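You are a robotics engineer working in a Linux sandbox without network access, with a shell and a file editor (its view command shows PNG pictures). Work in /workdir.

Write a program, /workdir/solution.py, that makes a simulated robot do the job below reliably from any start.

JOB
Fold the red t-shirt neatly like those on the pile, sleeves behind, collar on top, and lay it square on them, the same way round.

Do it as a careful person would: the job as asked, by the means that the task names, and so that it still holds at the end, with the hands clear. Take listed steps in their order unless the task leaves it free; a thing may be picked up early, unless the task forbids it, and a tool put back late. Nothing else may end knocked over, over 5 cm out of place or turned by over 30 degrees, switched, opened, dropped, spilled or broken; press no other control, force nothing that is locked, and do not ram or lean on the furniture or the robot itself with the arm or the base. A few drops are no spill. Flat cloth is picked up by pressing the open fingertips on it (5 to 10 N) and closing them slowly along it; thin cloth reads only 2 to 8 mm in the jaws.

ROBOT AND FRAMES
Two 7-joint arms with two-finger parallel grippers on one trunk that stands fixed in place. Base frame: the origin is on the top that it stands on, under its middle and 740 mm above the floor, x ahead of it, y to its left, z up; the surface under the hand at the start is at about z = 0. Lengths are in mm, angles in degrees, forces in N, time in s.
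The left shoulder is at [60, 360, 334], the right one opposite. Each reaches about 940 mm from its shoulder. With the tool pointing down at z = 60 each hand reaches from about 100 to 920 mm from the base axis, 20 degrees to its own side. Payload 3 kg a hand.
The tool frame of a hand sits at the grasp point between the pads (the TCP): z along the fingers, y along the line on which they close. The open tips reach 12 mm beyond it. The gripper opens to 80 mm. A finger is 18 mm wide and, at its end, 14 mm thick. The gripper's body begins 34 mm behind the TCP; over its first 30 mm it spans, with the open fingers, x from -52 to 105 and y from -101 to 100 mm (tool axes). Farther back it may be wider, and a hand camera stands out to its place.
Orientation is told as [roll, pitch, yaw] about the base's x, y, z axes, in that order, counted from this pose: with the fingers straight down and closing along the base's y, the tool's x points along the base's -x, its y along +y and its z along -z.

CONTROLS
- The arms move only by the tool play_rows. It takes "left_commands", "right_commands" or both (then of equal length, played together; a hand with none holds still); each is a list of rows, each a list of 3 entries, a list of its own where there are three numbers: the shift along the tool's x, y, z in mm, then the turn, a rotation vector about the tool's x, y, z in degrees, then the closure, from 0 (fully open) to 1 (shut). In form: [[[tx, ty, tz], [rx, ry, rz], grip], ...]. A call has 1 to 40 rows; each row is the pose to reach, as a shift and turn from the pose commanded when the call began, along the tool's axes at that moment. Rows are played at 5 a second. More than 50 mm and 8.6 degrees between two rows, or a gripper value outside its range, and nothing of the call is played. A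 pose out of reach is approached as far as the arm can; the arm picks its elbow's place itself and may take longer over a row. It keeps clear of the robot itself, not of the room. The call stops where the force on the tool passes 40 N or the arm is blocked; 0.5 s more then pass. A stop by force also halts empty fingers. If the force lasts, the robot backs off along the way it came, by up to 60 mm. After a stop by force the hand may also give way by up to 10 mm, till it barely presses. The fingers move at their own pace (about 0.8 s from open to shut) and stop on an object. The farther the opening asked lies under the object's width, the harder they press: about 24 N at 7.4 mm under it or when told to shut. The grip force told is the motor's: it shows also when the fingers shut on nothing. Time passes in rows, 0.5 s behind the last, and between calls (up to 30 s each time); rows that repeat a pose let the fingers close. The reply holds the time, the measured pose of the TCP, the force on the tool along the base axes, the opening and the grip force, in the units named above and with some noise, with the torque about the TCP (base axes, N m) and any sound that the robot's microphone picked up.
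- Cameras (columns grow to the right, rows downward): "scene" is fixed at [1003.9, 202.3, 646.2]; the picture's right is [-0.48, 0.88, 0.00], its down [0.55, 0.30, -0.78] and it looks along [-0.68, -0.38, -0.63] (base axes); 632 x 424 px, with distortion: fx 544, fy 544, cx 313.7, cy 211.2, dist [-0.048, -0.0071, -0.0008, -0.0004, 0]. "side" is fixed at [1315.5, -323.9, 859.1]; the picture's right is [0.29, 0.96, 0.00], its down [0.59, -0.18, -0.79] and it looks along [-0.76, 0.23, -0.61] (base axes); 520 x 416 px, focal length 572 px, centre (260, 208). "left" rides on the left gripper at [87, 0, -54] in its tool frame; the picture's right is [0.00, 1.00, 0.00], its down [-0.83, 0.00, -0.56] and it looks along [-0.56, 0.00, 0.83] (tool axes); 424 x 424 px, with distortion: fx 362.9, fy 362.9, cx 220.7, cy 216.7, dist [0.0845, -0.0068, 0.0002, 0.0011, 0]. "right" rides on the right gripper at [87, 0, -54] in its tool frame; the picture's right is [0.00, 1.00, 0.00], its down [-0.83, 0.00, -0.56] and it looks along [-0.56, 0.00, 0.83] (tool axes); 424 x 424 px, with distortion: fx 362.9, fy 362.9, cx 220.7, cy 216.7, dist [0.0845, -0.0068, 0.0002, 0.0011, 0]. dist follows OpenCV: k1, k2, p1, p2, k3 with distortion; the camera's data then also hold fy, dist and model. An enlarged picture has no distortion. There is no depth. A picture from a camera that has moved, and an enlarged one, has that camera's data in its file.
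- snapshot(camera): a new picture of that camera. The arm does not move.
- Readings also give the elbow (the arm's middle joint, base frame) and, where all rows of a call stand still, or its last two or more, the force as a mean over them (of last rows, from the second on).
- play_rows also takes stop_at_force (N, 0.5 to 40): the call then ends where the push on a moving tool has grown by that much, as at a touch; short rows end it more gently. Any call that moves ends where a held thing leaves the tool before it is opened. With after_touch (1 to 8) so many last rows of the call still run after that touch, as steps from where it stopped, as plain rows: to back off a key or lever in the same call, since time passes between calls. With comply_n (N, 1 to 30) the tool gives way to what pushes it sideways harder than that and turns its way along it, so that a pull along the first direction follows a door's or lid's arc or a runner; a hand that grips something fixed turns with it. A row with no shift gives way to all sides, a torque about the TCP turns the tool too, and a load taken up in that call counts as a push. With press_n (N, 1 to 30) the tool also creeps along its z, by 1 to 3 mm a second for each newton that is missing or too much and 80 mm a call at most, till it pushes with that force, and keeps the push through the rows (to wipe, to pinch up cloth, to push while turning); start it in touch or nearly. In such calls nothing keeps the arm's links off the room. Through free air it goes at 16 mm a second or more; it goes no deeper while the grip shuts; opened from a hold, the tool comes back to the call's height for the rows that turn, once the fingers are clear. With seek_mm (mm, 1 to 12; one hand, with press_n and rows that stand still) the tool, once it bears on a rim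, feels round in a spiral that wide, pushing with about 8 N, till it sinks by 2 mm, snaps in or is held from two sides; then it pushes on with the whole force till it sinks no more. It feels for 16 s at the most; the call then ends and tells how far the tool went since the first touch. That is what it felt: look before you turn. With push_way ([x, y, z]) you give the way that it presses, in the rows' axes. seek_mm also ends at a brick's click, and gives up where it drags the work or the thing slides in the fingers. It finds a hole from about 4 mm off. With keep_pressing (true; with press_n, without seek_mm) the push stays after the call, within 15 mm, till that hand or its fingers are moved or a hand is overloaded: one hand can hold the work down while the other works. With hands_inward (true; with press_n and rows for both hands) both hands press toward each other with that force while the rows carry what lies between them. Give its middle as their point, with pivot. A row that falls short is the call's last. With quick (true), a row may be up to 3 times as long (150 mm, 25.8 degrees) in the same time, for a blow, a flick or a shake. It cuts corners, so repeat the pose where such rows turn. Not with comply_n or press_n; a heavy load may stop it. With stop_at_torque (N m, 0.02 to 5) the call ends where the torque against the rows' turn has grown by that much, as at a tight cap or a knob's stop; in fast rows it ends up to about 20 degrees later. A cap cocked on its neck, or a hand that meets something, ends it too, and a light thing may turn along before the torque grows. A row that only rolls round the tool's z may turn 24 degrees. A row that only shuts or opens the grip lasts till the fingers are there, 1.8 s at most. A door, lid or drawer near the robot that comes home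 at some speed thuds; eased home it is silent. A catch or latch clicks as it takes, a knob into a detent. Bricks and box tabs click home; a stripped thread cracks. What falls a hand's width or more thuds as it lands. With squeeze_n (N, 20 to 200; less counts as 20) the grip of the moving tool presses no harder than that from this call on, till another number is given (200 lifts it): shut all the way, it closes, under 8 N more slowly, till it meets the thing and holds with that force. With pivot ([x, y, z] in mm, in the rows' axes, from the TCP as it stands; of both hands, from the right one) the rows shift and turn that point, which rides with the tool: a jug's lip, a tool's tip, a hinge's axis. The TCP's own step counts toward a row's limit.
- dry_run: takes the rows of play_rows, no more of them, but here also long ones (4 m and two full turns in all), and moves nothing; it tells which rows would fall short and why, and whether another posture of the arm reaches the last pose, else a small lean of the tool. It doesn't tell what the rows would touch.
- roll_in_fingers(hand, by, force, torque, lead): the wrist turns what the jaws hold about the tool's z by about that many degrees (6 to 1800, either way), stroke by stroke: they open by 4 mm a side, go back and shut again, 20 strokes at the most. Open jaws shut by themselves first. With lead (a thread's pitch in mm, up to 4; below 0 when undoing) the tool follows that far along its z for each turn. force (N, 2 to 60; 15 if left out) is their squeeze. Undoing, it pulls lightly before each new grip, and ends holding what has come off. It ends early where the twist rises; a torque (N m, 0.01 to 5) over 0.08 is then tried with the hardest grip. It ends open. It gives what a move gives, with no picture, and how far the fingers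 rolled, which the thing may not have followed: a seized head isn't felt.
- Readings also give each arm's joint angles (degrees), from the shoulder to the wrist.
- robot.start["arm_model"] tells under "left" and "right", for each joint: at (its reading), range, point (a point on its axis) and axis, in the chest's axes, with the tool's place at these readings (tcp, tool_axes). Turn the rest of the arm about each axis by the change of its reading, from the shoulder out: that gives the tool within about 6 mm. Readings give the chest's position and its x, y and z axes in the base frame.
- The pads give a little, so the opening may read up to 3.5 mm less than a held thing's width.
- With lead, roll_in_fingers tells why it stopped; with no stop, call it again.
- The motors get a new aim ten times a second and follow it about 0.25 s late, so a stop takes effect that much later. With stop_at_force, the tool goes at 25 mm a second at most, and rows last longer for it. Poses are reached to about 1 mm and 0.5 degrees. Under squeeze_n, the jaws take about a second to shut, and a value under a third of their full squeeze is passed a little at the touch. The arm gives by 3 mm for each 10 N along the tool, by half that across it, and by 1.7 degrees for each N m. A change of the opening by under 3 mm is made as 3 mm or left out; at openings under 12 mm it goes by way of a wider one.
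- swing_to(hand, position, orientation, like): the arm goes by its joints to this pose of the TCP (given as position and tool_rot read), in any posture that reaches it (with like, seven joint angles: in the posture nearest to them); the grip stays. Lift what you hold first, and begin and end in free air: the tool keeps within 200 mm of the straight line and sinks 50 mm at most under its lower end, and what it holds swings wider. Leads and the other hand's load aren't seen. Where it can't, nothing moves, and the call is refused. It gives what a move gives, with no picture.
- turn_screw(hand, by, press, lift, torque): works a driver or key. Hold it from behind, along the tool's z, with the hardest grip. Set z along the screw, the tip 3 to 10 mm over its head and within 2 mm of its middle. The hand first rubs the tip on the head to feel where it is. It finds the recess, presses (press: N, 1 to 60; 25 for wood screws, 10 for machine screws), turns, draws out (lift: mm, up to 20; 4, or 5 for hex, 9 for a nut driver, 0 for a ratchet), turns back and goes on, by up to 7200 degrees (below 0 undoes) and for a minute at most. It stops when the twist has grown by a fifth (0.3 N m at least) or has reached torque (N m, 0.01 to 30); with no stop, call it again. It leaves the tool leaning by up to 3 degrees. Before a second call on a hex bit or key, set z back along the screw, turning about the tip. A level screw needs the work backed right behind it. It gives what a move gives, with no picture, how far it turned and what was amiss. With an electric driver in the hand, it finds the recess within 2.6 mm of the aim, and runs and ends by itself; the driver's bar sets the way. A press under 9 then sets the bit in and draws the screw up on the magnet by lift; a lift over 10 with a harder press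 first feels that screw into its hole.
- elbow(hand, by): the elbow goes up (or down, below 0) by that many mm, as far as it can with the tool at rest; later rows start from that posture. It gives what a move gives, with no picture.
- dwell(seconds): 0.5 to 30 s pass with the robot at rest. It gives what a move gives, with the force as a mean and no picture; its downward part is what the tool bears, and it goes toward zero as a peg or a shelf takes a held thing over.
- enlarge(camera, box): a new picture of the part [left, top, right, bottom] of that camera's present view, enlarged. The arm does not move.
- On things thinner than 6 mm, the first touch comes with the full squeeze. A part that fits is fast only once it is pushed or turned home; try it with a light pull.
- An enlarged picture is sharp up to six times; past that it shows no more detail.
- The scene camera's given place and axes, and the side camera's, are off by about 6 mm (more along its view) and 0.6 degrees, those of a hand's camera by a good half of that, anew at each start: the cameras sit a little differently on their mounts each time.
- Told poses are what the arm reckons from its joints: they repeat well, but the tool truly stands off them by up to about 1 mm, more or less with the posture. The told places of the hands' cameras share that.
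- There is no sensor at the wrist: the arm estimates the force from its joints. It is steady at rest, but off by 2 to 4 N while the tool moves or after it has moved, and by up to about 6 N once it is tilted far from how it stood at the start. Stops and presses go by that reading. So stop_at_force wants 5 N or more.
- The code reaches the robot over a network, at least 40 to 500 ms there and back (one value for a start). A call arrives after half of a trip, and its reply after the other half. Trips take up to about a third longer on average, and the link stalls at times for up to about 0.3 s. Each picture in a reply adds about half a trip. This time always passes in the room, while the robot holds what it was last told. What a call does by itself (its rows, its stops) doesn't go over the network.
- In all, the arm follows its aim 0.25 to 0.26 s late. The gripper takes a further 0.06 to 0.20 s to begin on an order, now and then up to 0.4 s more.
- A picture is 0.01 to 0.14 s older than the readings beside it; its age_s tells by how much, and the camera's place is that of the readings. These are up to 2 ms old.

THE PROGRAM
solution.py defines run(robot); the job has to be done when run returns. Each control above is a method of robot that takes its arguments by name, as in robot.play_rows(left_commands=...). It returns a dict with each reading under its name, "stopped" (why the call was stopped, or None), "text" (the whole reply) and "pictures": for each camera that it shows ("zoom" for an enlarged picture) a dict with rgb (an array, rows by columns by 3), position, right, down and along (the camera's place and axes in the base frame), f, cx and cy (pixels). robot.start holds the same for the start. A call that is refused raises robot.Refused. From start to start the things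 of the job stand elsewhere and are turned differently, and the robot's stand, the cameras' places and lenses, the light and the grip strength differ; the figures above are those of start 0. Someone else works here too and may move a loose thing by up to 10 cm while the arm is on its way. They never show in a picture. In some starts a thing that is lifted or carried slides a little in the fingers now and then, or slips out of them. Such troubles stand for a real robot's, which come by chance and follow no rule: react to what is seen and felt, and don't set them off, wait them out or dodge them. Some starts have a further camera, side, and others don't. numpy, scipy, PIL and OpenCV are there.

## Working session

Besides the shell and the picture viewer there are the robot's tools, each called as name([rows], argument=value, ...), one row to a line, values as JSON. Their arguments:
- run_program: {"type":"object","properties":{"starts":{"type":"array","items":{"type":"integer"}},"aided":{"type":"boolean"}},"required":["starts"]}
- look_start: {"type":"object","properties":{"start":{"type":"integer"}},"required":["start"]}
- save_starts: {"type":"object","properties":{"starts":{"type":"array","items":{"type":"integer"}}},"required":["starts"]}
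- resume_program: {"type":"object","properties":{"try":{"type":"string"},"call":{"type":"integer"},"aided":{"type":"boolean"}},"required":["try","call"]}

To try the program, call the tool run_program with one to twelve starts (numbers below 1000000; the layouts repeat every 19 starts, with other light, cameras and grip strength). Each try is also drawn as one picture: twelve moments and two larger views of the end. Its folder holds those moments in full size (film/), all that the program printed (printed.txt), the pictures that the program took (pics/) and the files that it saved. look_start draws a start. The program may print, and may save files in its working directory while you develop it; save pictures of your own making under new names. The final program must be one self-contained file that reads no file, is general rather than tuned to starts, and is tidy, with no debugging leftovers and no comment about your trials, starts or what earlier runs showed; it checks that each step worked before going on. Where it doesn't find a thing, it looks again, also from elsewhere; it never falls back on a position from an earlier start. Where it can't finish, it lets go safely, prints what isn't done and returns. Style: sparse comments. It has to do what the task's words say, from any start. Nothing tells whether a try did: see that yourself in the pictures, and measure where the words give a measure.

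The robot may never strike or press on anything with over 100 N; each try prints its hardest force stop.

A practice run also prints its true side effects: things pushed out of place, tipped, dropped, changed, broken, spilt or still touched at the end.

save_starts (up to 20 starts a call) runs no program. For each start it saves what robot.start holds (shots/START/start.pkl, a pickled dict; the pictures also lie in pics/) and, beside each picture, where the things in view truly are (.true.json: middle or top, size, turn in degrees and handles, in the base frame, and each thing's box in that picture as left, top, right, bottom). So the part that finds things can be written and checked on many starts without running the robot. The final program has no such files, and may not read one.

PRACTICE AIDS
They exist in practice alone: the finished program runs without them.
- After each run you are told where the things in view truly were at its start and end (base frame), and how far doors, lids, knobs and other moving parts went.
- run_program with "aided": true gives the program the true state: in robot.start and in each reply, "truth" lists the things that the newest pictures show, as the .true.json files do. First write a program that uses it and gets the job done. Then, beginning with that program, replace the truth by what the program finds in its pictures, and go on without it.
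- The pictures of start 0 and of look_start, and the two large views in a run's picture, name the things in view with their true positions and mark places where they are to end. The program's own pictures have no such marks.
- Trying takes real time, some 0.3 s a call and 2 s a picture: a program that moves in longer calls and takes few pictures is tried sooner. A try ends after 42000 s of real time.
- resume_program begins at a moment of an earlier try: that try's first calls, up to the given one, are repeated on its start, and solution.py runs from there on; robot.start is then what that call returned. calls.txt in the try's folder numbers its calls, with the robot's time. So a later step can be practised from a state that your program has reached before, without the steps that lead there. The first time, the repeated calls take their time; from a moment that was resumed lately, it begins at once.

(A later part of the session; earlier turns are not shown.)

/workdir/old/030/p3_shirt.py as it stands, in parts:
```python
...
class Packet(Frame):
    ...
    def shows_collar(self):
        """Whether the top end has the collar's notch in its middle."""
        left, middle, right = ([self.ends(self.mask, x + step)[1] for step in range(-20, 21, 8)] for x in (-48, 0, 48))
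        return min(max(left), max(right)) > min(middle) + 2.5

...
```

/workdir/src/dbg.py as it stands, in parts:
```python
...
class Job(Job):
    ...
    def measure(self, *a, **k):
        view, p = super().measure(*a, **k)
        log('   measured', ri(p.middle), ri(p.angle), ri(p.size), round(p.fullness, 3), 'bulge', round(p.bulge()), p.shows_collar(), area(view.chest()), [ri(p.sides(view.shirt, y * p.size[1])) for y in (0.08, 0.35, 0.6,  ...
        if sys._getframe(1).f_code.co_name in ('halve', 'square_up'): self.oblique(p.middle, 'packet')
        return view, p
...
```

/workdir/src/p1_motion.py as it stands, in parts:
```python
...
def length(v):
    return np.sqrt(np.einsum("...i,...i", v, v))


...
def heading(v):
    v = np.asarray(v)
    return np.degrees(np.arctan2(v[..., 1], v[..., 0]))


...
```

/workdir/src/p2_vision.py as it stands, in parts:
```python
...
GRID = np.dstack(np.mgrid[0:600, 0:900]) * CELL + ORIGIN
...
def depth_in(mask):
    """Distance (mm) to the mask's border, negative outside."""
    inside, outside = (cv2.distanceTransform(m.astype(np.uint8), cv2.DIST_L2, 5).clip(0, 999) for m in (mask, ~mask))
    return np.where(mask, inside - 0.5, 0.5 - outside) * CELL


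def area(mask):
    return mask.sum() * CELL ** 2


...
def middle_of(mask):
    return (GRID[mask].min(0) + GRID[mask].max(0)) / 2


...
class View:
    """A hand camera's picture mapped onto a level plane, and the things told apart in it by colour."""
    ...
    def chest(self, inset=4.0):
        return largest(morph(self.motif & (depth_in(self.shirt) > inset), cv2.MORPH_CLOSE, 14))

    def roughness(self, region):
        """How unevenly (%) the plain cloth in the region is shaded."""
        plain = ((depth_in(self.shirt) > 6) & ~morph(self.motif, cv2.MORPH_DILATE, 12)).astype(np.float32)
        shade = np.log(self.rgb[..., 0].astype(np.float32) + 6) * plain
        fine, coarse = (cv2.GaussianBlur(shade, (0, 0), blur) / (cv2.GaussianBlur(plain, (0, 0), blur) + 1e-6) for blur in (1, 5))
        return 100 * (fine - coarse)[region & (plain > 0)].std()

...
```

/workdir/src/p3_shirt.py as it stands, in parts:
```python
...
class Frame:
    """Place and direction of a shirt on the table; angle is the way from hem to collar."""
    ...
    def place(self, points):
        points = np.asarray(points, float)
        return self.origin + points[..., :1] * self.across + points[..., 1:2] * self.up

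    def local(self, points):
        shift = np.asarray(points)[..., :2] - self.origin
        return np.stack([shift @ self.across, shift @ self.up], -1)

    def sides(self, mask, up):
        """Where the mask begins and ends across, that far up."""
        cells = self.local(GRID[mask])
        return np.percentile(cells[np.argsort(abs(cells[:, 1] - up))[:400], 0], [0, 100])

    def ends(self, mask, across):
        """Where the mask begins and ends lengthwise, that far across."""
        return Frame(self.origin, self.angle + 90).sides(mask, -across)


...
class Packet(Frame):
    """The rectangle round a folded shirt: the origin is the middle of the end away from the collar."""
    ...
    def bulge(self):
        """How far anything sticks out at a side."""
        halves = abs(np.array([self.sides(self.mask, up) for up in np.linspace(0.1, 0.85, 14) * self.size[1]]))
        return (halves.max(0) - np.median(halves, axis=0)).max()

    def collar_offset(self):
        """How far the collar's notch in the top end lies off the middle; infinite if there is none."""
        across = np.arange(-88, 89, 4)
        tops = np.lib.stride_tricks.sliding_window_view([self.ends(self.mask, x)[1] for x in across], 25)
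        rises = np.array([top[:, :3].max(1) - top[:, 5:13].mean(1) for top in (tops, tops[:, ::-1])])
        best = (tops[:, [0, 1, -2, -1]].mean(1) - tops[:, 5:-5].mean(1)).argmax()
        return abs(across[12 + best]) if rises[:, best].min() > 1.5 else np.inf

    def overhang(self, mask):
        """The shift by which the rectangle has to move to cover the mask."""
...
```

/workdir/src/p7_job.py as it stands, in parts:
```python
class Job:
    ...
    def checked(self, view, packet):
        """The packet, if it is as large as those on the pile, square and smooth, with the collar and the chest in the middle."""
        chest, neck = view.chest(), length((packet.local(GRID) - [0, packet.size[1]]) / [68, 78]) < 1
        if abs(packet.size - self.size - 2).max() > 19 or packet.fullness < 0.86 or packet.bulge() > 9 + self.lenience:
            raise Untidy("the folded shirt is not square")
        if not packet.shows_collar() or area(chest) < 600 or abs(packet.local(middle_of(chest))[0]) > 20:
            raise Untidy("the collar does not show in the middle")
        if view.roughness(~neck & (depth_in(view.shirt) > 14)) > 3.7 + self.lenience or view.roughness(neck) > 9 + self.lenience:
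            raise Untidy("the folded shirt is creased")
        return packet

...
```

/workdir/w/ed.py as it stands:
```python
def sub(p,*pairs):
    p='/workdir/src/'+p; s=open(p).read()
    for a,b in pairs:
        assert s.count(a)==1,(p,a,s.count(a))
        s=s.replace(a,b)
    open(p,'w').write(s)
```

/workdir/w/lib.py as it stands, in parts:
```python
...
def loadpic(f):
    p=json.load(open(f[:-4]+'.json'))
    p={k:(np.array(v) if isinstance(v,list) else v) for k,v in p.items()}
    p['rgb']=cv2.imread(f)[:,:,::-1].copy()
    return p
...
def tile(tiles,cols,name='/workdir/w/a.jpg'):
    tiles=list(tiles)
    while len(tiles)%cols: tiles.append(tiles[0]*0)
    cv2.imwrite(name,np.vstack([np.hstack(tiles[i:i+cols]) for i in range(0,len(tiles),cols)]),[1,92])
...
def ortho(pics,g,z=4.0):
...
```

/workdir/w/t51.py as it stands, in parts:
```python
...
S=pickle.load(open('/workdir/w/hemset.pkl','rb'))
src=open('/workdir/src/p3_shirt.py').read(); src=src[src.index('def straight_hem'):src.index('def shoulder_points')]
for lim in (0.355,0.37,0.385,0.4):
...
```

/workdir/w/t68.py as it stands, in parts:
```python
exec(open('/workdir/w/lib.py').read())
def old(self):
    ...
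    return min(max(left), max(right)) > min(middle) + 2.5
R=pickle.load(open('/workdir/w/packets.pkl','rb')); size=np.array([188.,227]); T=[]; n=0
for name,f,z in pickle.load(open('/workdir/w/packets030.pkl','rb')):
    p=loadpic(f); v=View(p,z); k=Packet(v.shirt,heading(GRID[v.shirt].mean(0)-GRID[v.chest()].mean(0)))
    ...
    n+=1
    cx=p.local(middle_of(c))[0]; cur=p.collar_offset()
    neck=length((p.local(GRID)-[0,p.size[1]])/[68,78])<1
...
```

View /workdir/w/a.jpg

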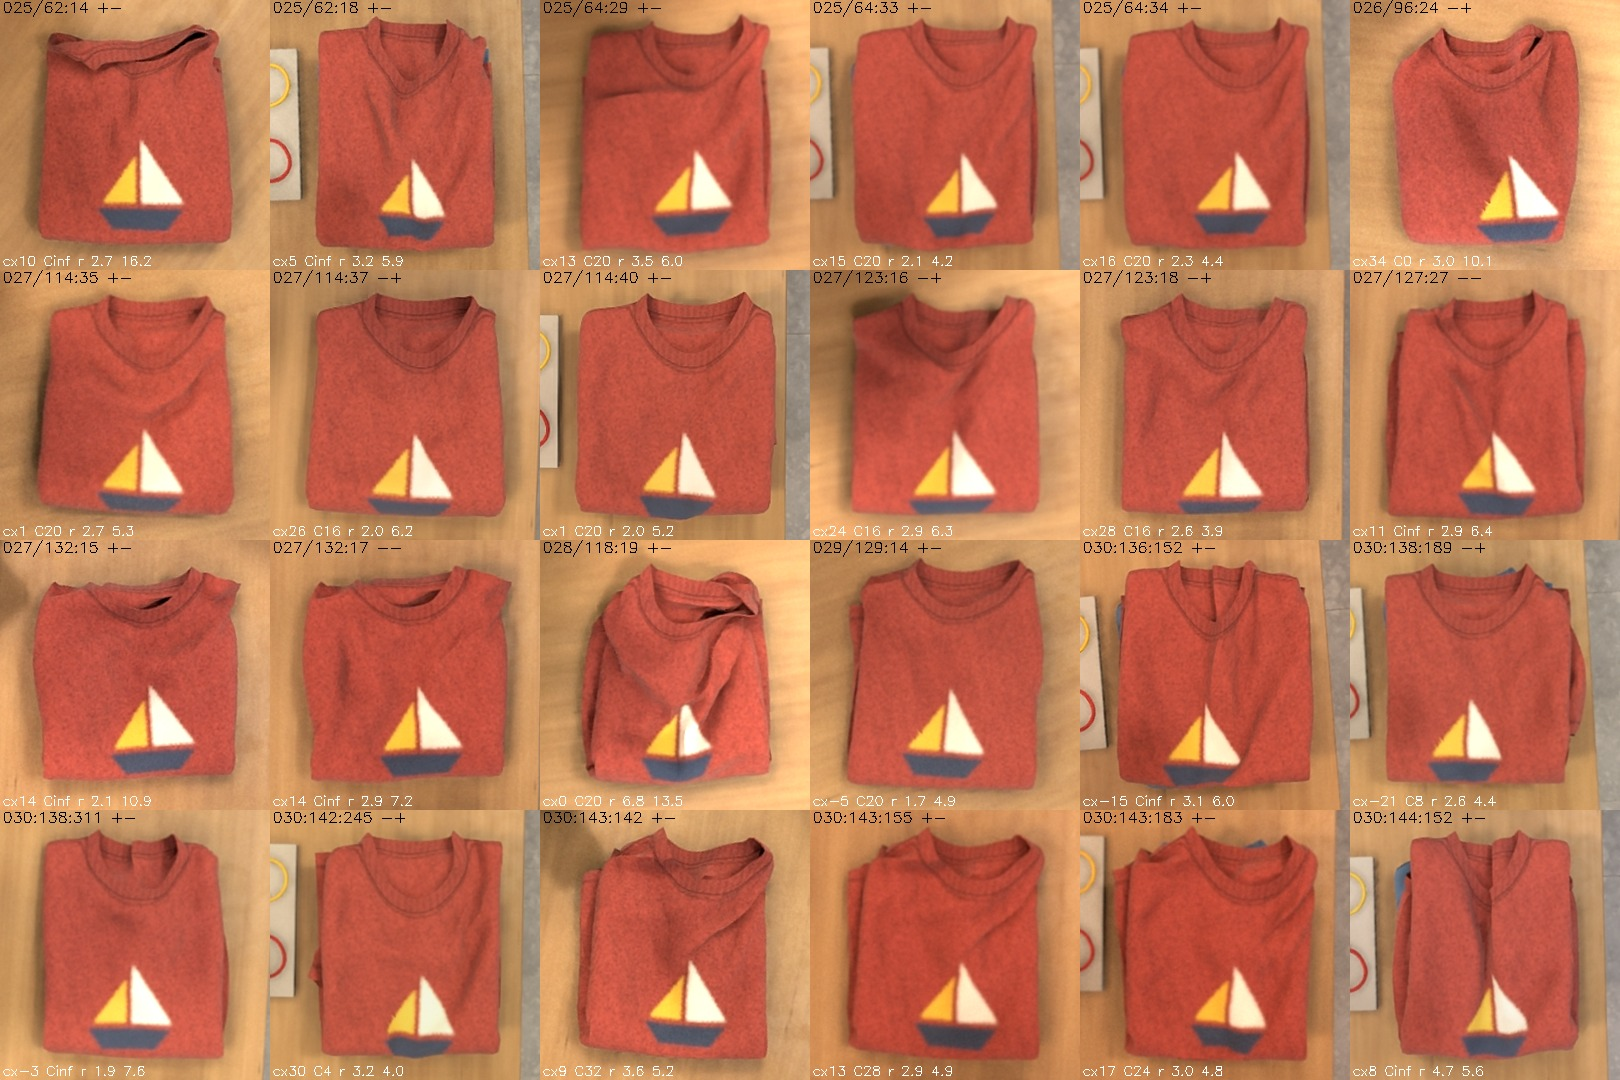

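```bash
cd /workdir; python3 - <<'E'
import sys; sys.path.insert(0,'/workdir/w')
from ed import sub
sub('p3_shirt.py',('''        rises = np.array([top[:, :3].max(1) - top[:, 5:13].mean(1) for top in (tops, tops[:, ::-1])])
        best = (tops[:, [0, 1, -2, -1]].mean(1) - tops[:, 5:-5].mean(1)).argmax()
        return abs(across[12 + best]) if rises[:, best].min() > 1.5 else np.inf
''','''        best = (tops[:, [0, 1, -2, -1]].mean(1) - tops[:, 5:-5].mean(1)).argmax()
        rise = min(top[:4].max() - top[4:13].min() for top in (tops[best], tops[best, ::-1]))
        return abs(across[12 + best]) if rise > 3 else np.inf
'''))
sub('p7_job.py',('''        if not packet.shows_collar() or area(chest) < 600 or abs(packet.local(middle_of(chest))[0]) > 20:
''','''        if packet.collar_offset() > 16 + 4 * self.lenience or area(view.chest()) < 600:
'''),('''        chest, neck = view.chest(), length((packet.local(GRID) - [0, packet.size[1]]) / [68, 78]) < 1
''','''        neck = length((packet.local(GRID) - [0, packet.size[1]]) / [68, 78]) < 1
'''),('''square and smooth, with the collar and the chest in the middle."""''','''square and smooth, chest up, with the collar in the middle."""'''))
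sub('dbg.py',('p.shows_collar()','p.collar_offset()'))
E
python3 w/t68.py
```

```text
152 23
```

View /workdir/w/a.jpg

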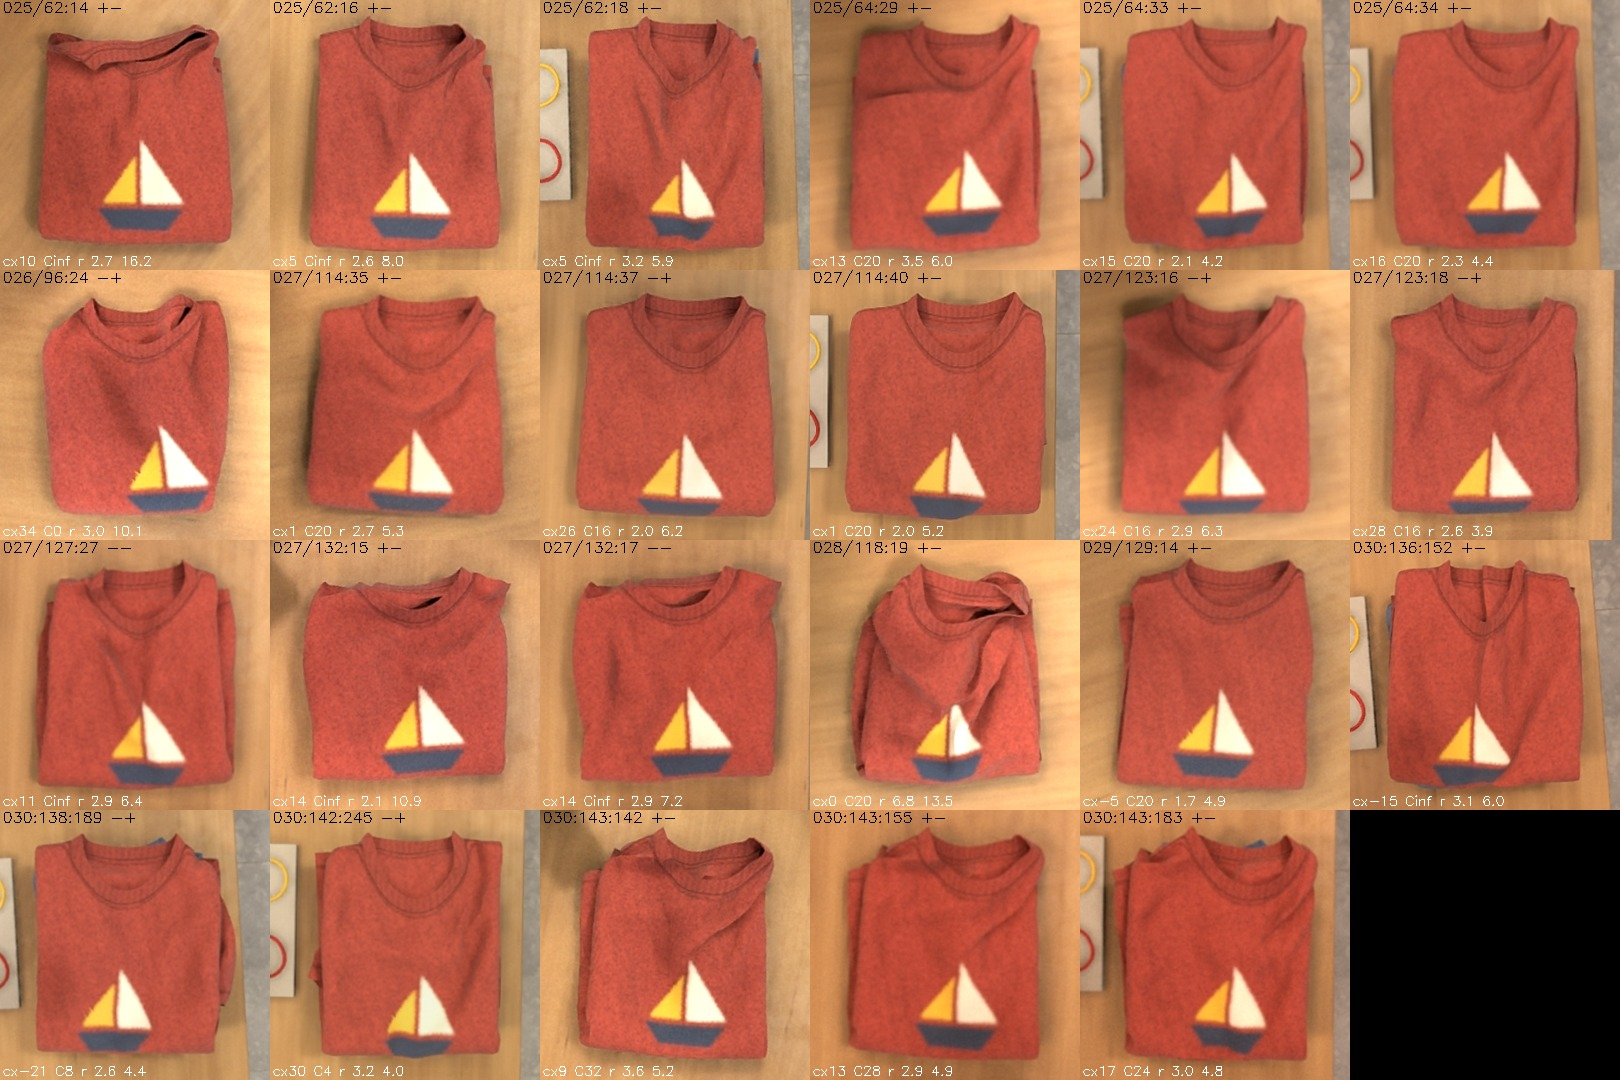

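```bash
cd /workdir; cat > w/t69.py <<'E'
exec(open('/workdir/w/lib.py').read())
R=pickle.load(open('/workdir/w/packets.pkl','rb')); size=np.array([188.,227]); Q=[]
for name,f,z in pickle.load(open('/workdir/w/packets030.pkl','rb')):
    p=loadpic(f); v=View(p,z); k=Packet(v.shirt,heading(GRID[v.shirt].mean(0)-GRID[v.chest()].mean(0)))
    y,x=np.mgrid[135:-135:-1,-135:135:1]; g=Frame(k.middle,k.angle).place(np.dstack([x,y]))
    R.append(dict(tag=name,pic=p,level=z,angle=k.angle,im=ortho([p],g,z)))
for r in R:
    v=View(r['pic'],r['level']); p=Packet(v.shirt,r['angle']); c=v.chest()
    if abs(p.size-size-2).max()>19 or p.fullness<.86 or p.bulge()>9.5 or area(c)<600 or p.collar_offset()>16: continue
    neck=length((p.local(GRID)-[0,p.size[1]])/[68,78])<1
    if v.roughness(~neck&(depth_in(v.shirt)>14))>3.7 or v.roughness(neck)>9: continue
    h=abs(np.array([p.sides(p.mask,up) for up in np.linspace(0.1,0.85,14)*p.size[1]]))
    b25=(h.max(0)-np.percentile(h,25,axis=0)).max()
    chord=(h-np.linspace(h[:2].max(0),h[-2:].max(0),14)).max()
    Q.append((b25,chord,p.bulge(),r))
print(len(Q), np.round(np.percentile([q[0] for q in Q],[50,75,90,95]),1), np.round(np.percentile([q[1] for q in Q],[50,75,90,95]),1))
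Q.sort(key=lambda q:-max(q[0],q[1])); T=[]
for a,b,c,r in Q[:18]:
    im=r['im']; im=np.clip(im*(190/np.median(im[100:170,70:200,2])),0,255).astype(np.uint8)
    cv2.putText(im,r['tag'],(2,12),0,.5,(0,0,0),1)
    cv2.putText(im,'q%.1f chord%.1f med%.1f'%(a,b,c),(2,265),0,.5,(255,255,255),1); T.append(im)
tile(T,6)
E
python3 w/t69.py
```

```text
123 [ 6.4  8.8 10.8 12.5] [ 5.   7.9  9.2 10.8]
```

View /workdir/w/a.jpg

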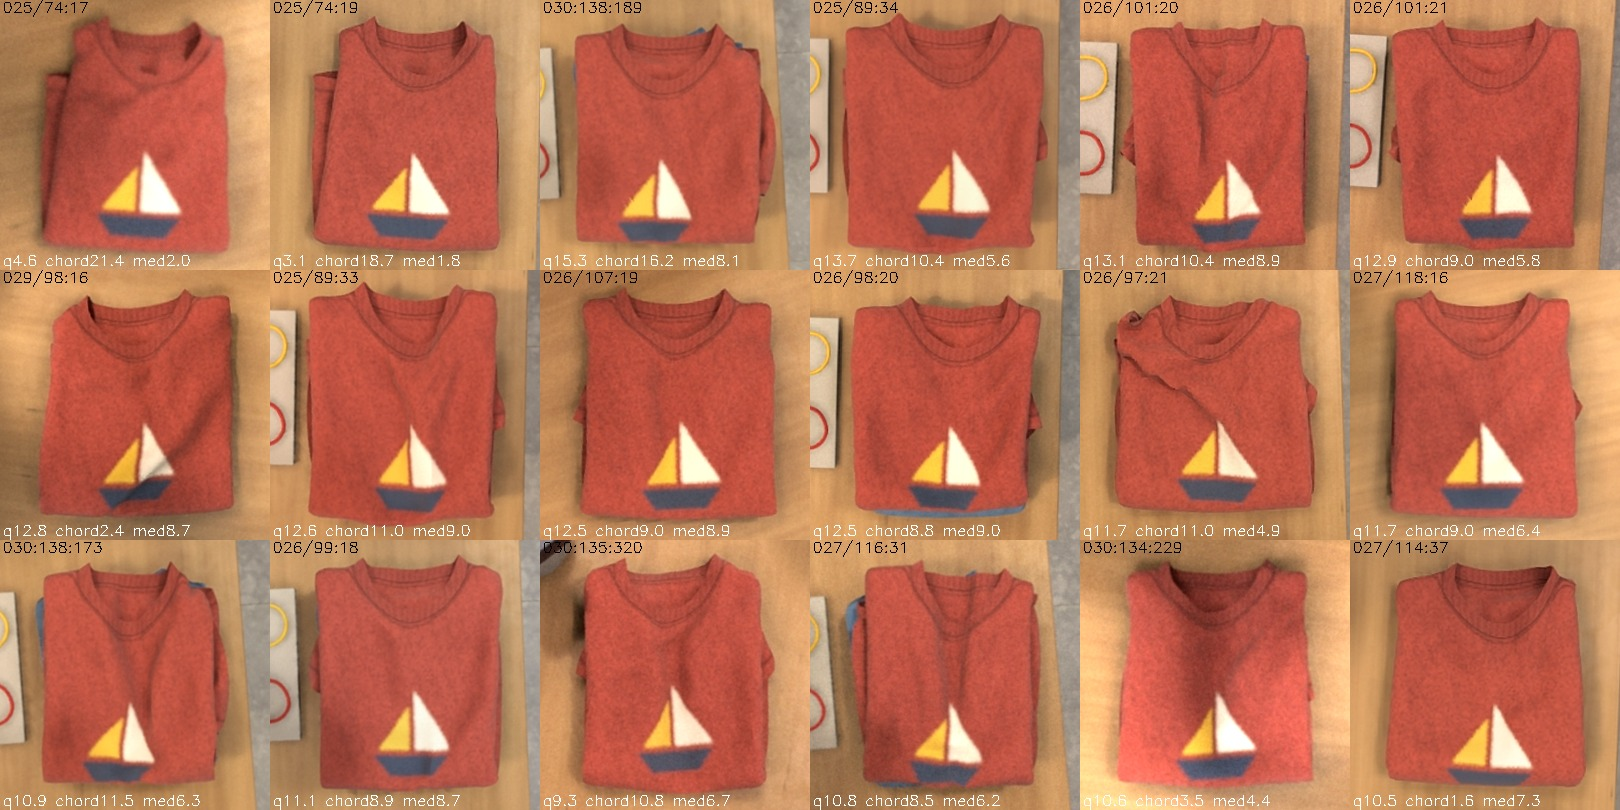

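```bash
cd /workdir; python3 - <<'E'
import sys; sys.path.insert(0,'/workdir/w')
from ed import sub
sub('p3_shirt.py',('''        """How far anything sticks out at a side."""
''','''        """How far anything sticks out at a side, past its usual width or the line between its rounded ends."""
'''),('''        return (halves.max(0) - np.median(halves, axis=0)).max()
''','''        chords = np.linspace(halves[:2].max(0), halves[-2:].max(0), len(halves)) + 3
        return (halves - np.minimum(chords, np.median(halves, axis=0))).max()
'''))
E
cat src/p*.py > solution.py; diff old/030/final.py solution.py; python3 -m pyflakes solution.py 2>&1 | head; python3 w/fin.py 030 $(seq 133 144) | cut -c1-50; cat w/mock.py | head -20; mkdir -p old/031; cp src/*.py old/031/; cp solution.py old/031/final.py
```

```text
615c615
<         """How far anything sticks out at a side."""
---
>         """How far anything sticks out at a side, past its usual width or the line between its rounded ends."""
617c617,618
<         return (halves.max(0) - np.median(halves, axis=0)).max()
---
>         chords = np.linspace(halves[:2].max(0), halves[-2:].max(0), len(halves)) + 3
>         return (halves - np.minimum(chords, np.median(halves, axis=0))).max()
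619,622c620,626
<     def shows_collar(self):
<         """Whether the top end has the collar's notch in its middle."""
<         left, middle, right = ([self.ends(self.mask, x + step)[1] for step in range(-20, 21, 8)] for x in (-48, 0, 48))
<         return min(max(left), max(right)) > min(middle) + 2.5
---
>     def collar_offset(self):
>         """How far the collar's notch in the top end lies off the middle; infinite if there is none."""
>         across = np.arange(-88, 89, 4)
>         tops = np.lib.stride_tricks.sliding_window_view([self.ends(self.mask, x)[1] for x in across], 25)
>         best = (tops[:, [0, 1, -2, -1]].mean(1) - tops[:, 5:-5].mean(1)).argmax()
>         rise = min(top[:4].max() - top[4:13].min() for top in (tops[best], tops[best, ::-1]))
>         return abs(across[12 + best]) if rise > 3 else np.inf
1217,1218c1221,1222
<         """The packet, if it is as large as those on the pile, square and smooth, with the collar and the chest in the middle."""
<         chest, neck = view.chest(), length((packet.local(GRID) - [0, packet.size[1]]) / [68, 78]) < 1
---
>         """The packet, if it is as large as those on the pile, square and smooth, chest up, with the collar in the middle."""
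>         neck = length((packet.local(GRID) - [0, packet.size[1]]) / [68, 78]) < 1
1221c1225
<         if not packet.shows_collar() or area(chest) < 600 or abs(packet.local(middle_of(chest))[0]) > 20:
---
>         if packet.collar_offset() > 16 + 4 * self.lenience or area(view.chest()) < 600:
python3.13: No module named pyflakes
133 size [182. 228.] full 0.93 bulge 4.1 turn -1.7
134 size [202. 221.] full 0.91 bulge 6.2 turn 0.4 
135 size [193. 231.] full 0.93 bulge 3.9 turn -3.6
136 size [203. 220.] full 0.92 bulge 2.6 turn -5.1
137 size [179. 214.] full 0.93 bulge 2.7 turn -2.8
138 size [187. 232.] full 0.90 bulge 5.2 turn 0.0 
139 size [190. 218.] full 0.92 bulge 3.0 turn -1.9
140 size [187. 231.] full 0.93 bulge 5.4 turn -2.0
141 size [194. 230.] full 0.89 bulge 4.5 turn -4.0
142 size [191. 220.] full 0.89 bulge 7.1 turn 0.9 
143 size [202. 231.] full 0.86 bulge 8.6 turn -1.3
144 size [197. 223.] full 0.89 bulge 5.4 turn -1.9
# kinematic stand-in for the robot: catches crashes and refused rows only.  usage: mock.py START [layout]
import os,pickle,json,sys,glob,numpy as np,cv2,shutil
S=int(sys.argv[1]); d=f"/tmp/{os.environ.get('RUN','000')}_start{S}"; shutil.rmtree(d,ignore_errors=True); os.makedirs(d); os.chdir(d)
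G={}; exec(compile(open('/workdir/solution.py').read(),'/workdir/solution.py','exec'),G)
from scipy.spatial.transform import Rotation as Ro
H={'__name__':'x'}; exec(open('/workdir/w/tplan.py').read(),H)
free=H['freemap'](np.array([0,0]),0); F=G['Frame']([245,0],0); PT=G['PATTERN']; PL=G['Frame']([618,-560],90)
fold=np.array([[-88,0],[88,0],[88,200],[52,222],[20,208],[-20,208],[-52,222],[-88,200]])
stages=[(0,4),(0,5),(6,6),(4,8),(0,7),F.place(PT),F.place(np.minimum(PT,[90,999])),F.place(np.clip(PT,[-90,0],[90,999])),F.place(fold)]+[F.place(fold)]*(len(sys.argv)>2)+[PL.place(fold)]
class R:
    Refused=RuntimeError
    def __init__(s):
        s.start=pickle.load(open('/workdir/shots/0/start.pkl','rb')); s.r=dict(s.start); s.k=0; s.r['pictures']={}; s.r['text']='clock'
    def play_rows(s,**kw):
        for h in('left','right'):
            rows=kw.get(h+'_commands')
            if not rows: continue
            json.dumps(kw); assert len(rows)<=40
            P=np.array([[0,0,0]]+[r[0] for r in rows]); Q=Ro.from_rotvec([[0,0,0]]+[r[1] for r in rows],degrees=True)
            k=3 if kw.get('quick') else 1
```

```bash
cd /workdir; cat > w/t70.py <<'E'
exec(open('/workdir/w/lib.py').read())
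class Rb: start=pickle.load(open('/workdir/shots/0/start.pkl','rb'))
j=Job(Rb); j.size=np.array([188.,227])
for name,f,z in pickle.load(open('/workdir/w/packets030.pkl','rb')):
    v=View(loadpic(f),z); k=Packet(v.shirt,heading(GRID[v.shirt].mean(0)-GRID[v.chest()].mean(0)))
    try: j.checked(v,k)
    except Untidy as e: print(name,z,e,k.size.round(),round(k.bulge(),1),k.collar_offset())
E
python3 w/t70.py
```

```text
030:135:193 12 the folded shirt is not square [206. 234.] 12.0 8
030:135:331 12 the folded shirt is not square [199. 239.] 8.0 8
030:136:152 54 the collar does not show in the middle [196. 224.] 2.4 inf
030:138:189 54 the folded shirt is not square [201. 217.] 13.2 8
030:138:298 12 the folded shirt is creased [185. 225.] 4.9 4
030:139:197 54 the folded shirt is not square [173. 198.] 2.5 8
030:140:140 12 the folded shirt is not square [210. 212.] 9.8 8
030:140:268 54 the folded shirt is not square [171. 213.] 1.9 4
030:141:167 54 the folded shirt is not square [170. 209.] 3.0 0
030:142:219 54 the folded shirt is not square [176. 205.] 5.7 0
030:143:142 12 the collar does not show in the middle [195. 227.] 7.2 32
030:143:155 12 the collar does not show in the middle [196. 229.] 6.0 28
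030:143:167 54 the folded shirt is not square [198. 234.] 8.8 24
030:143:183 54 the collar does not show in the middle [202. 231.] 8.6 24
030:144:152 54 the folded shirt is creased [186. 225.] 4.7 8
```

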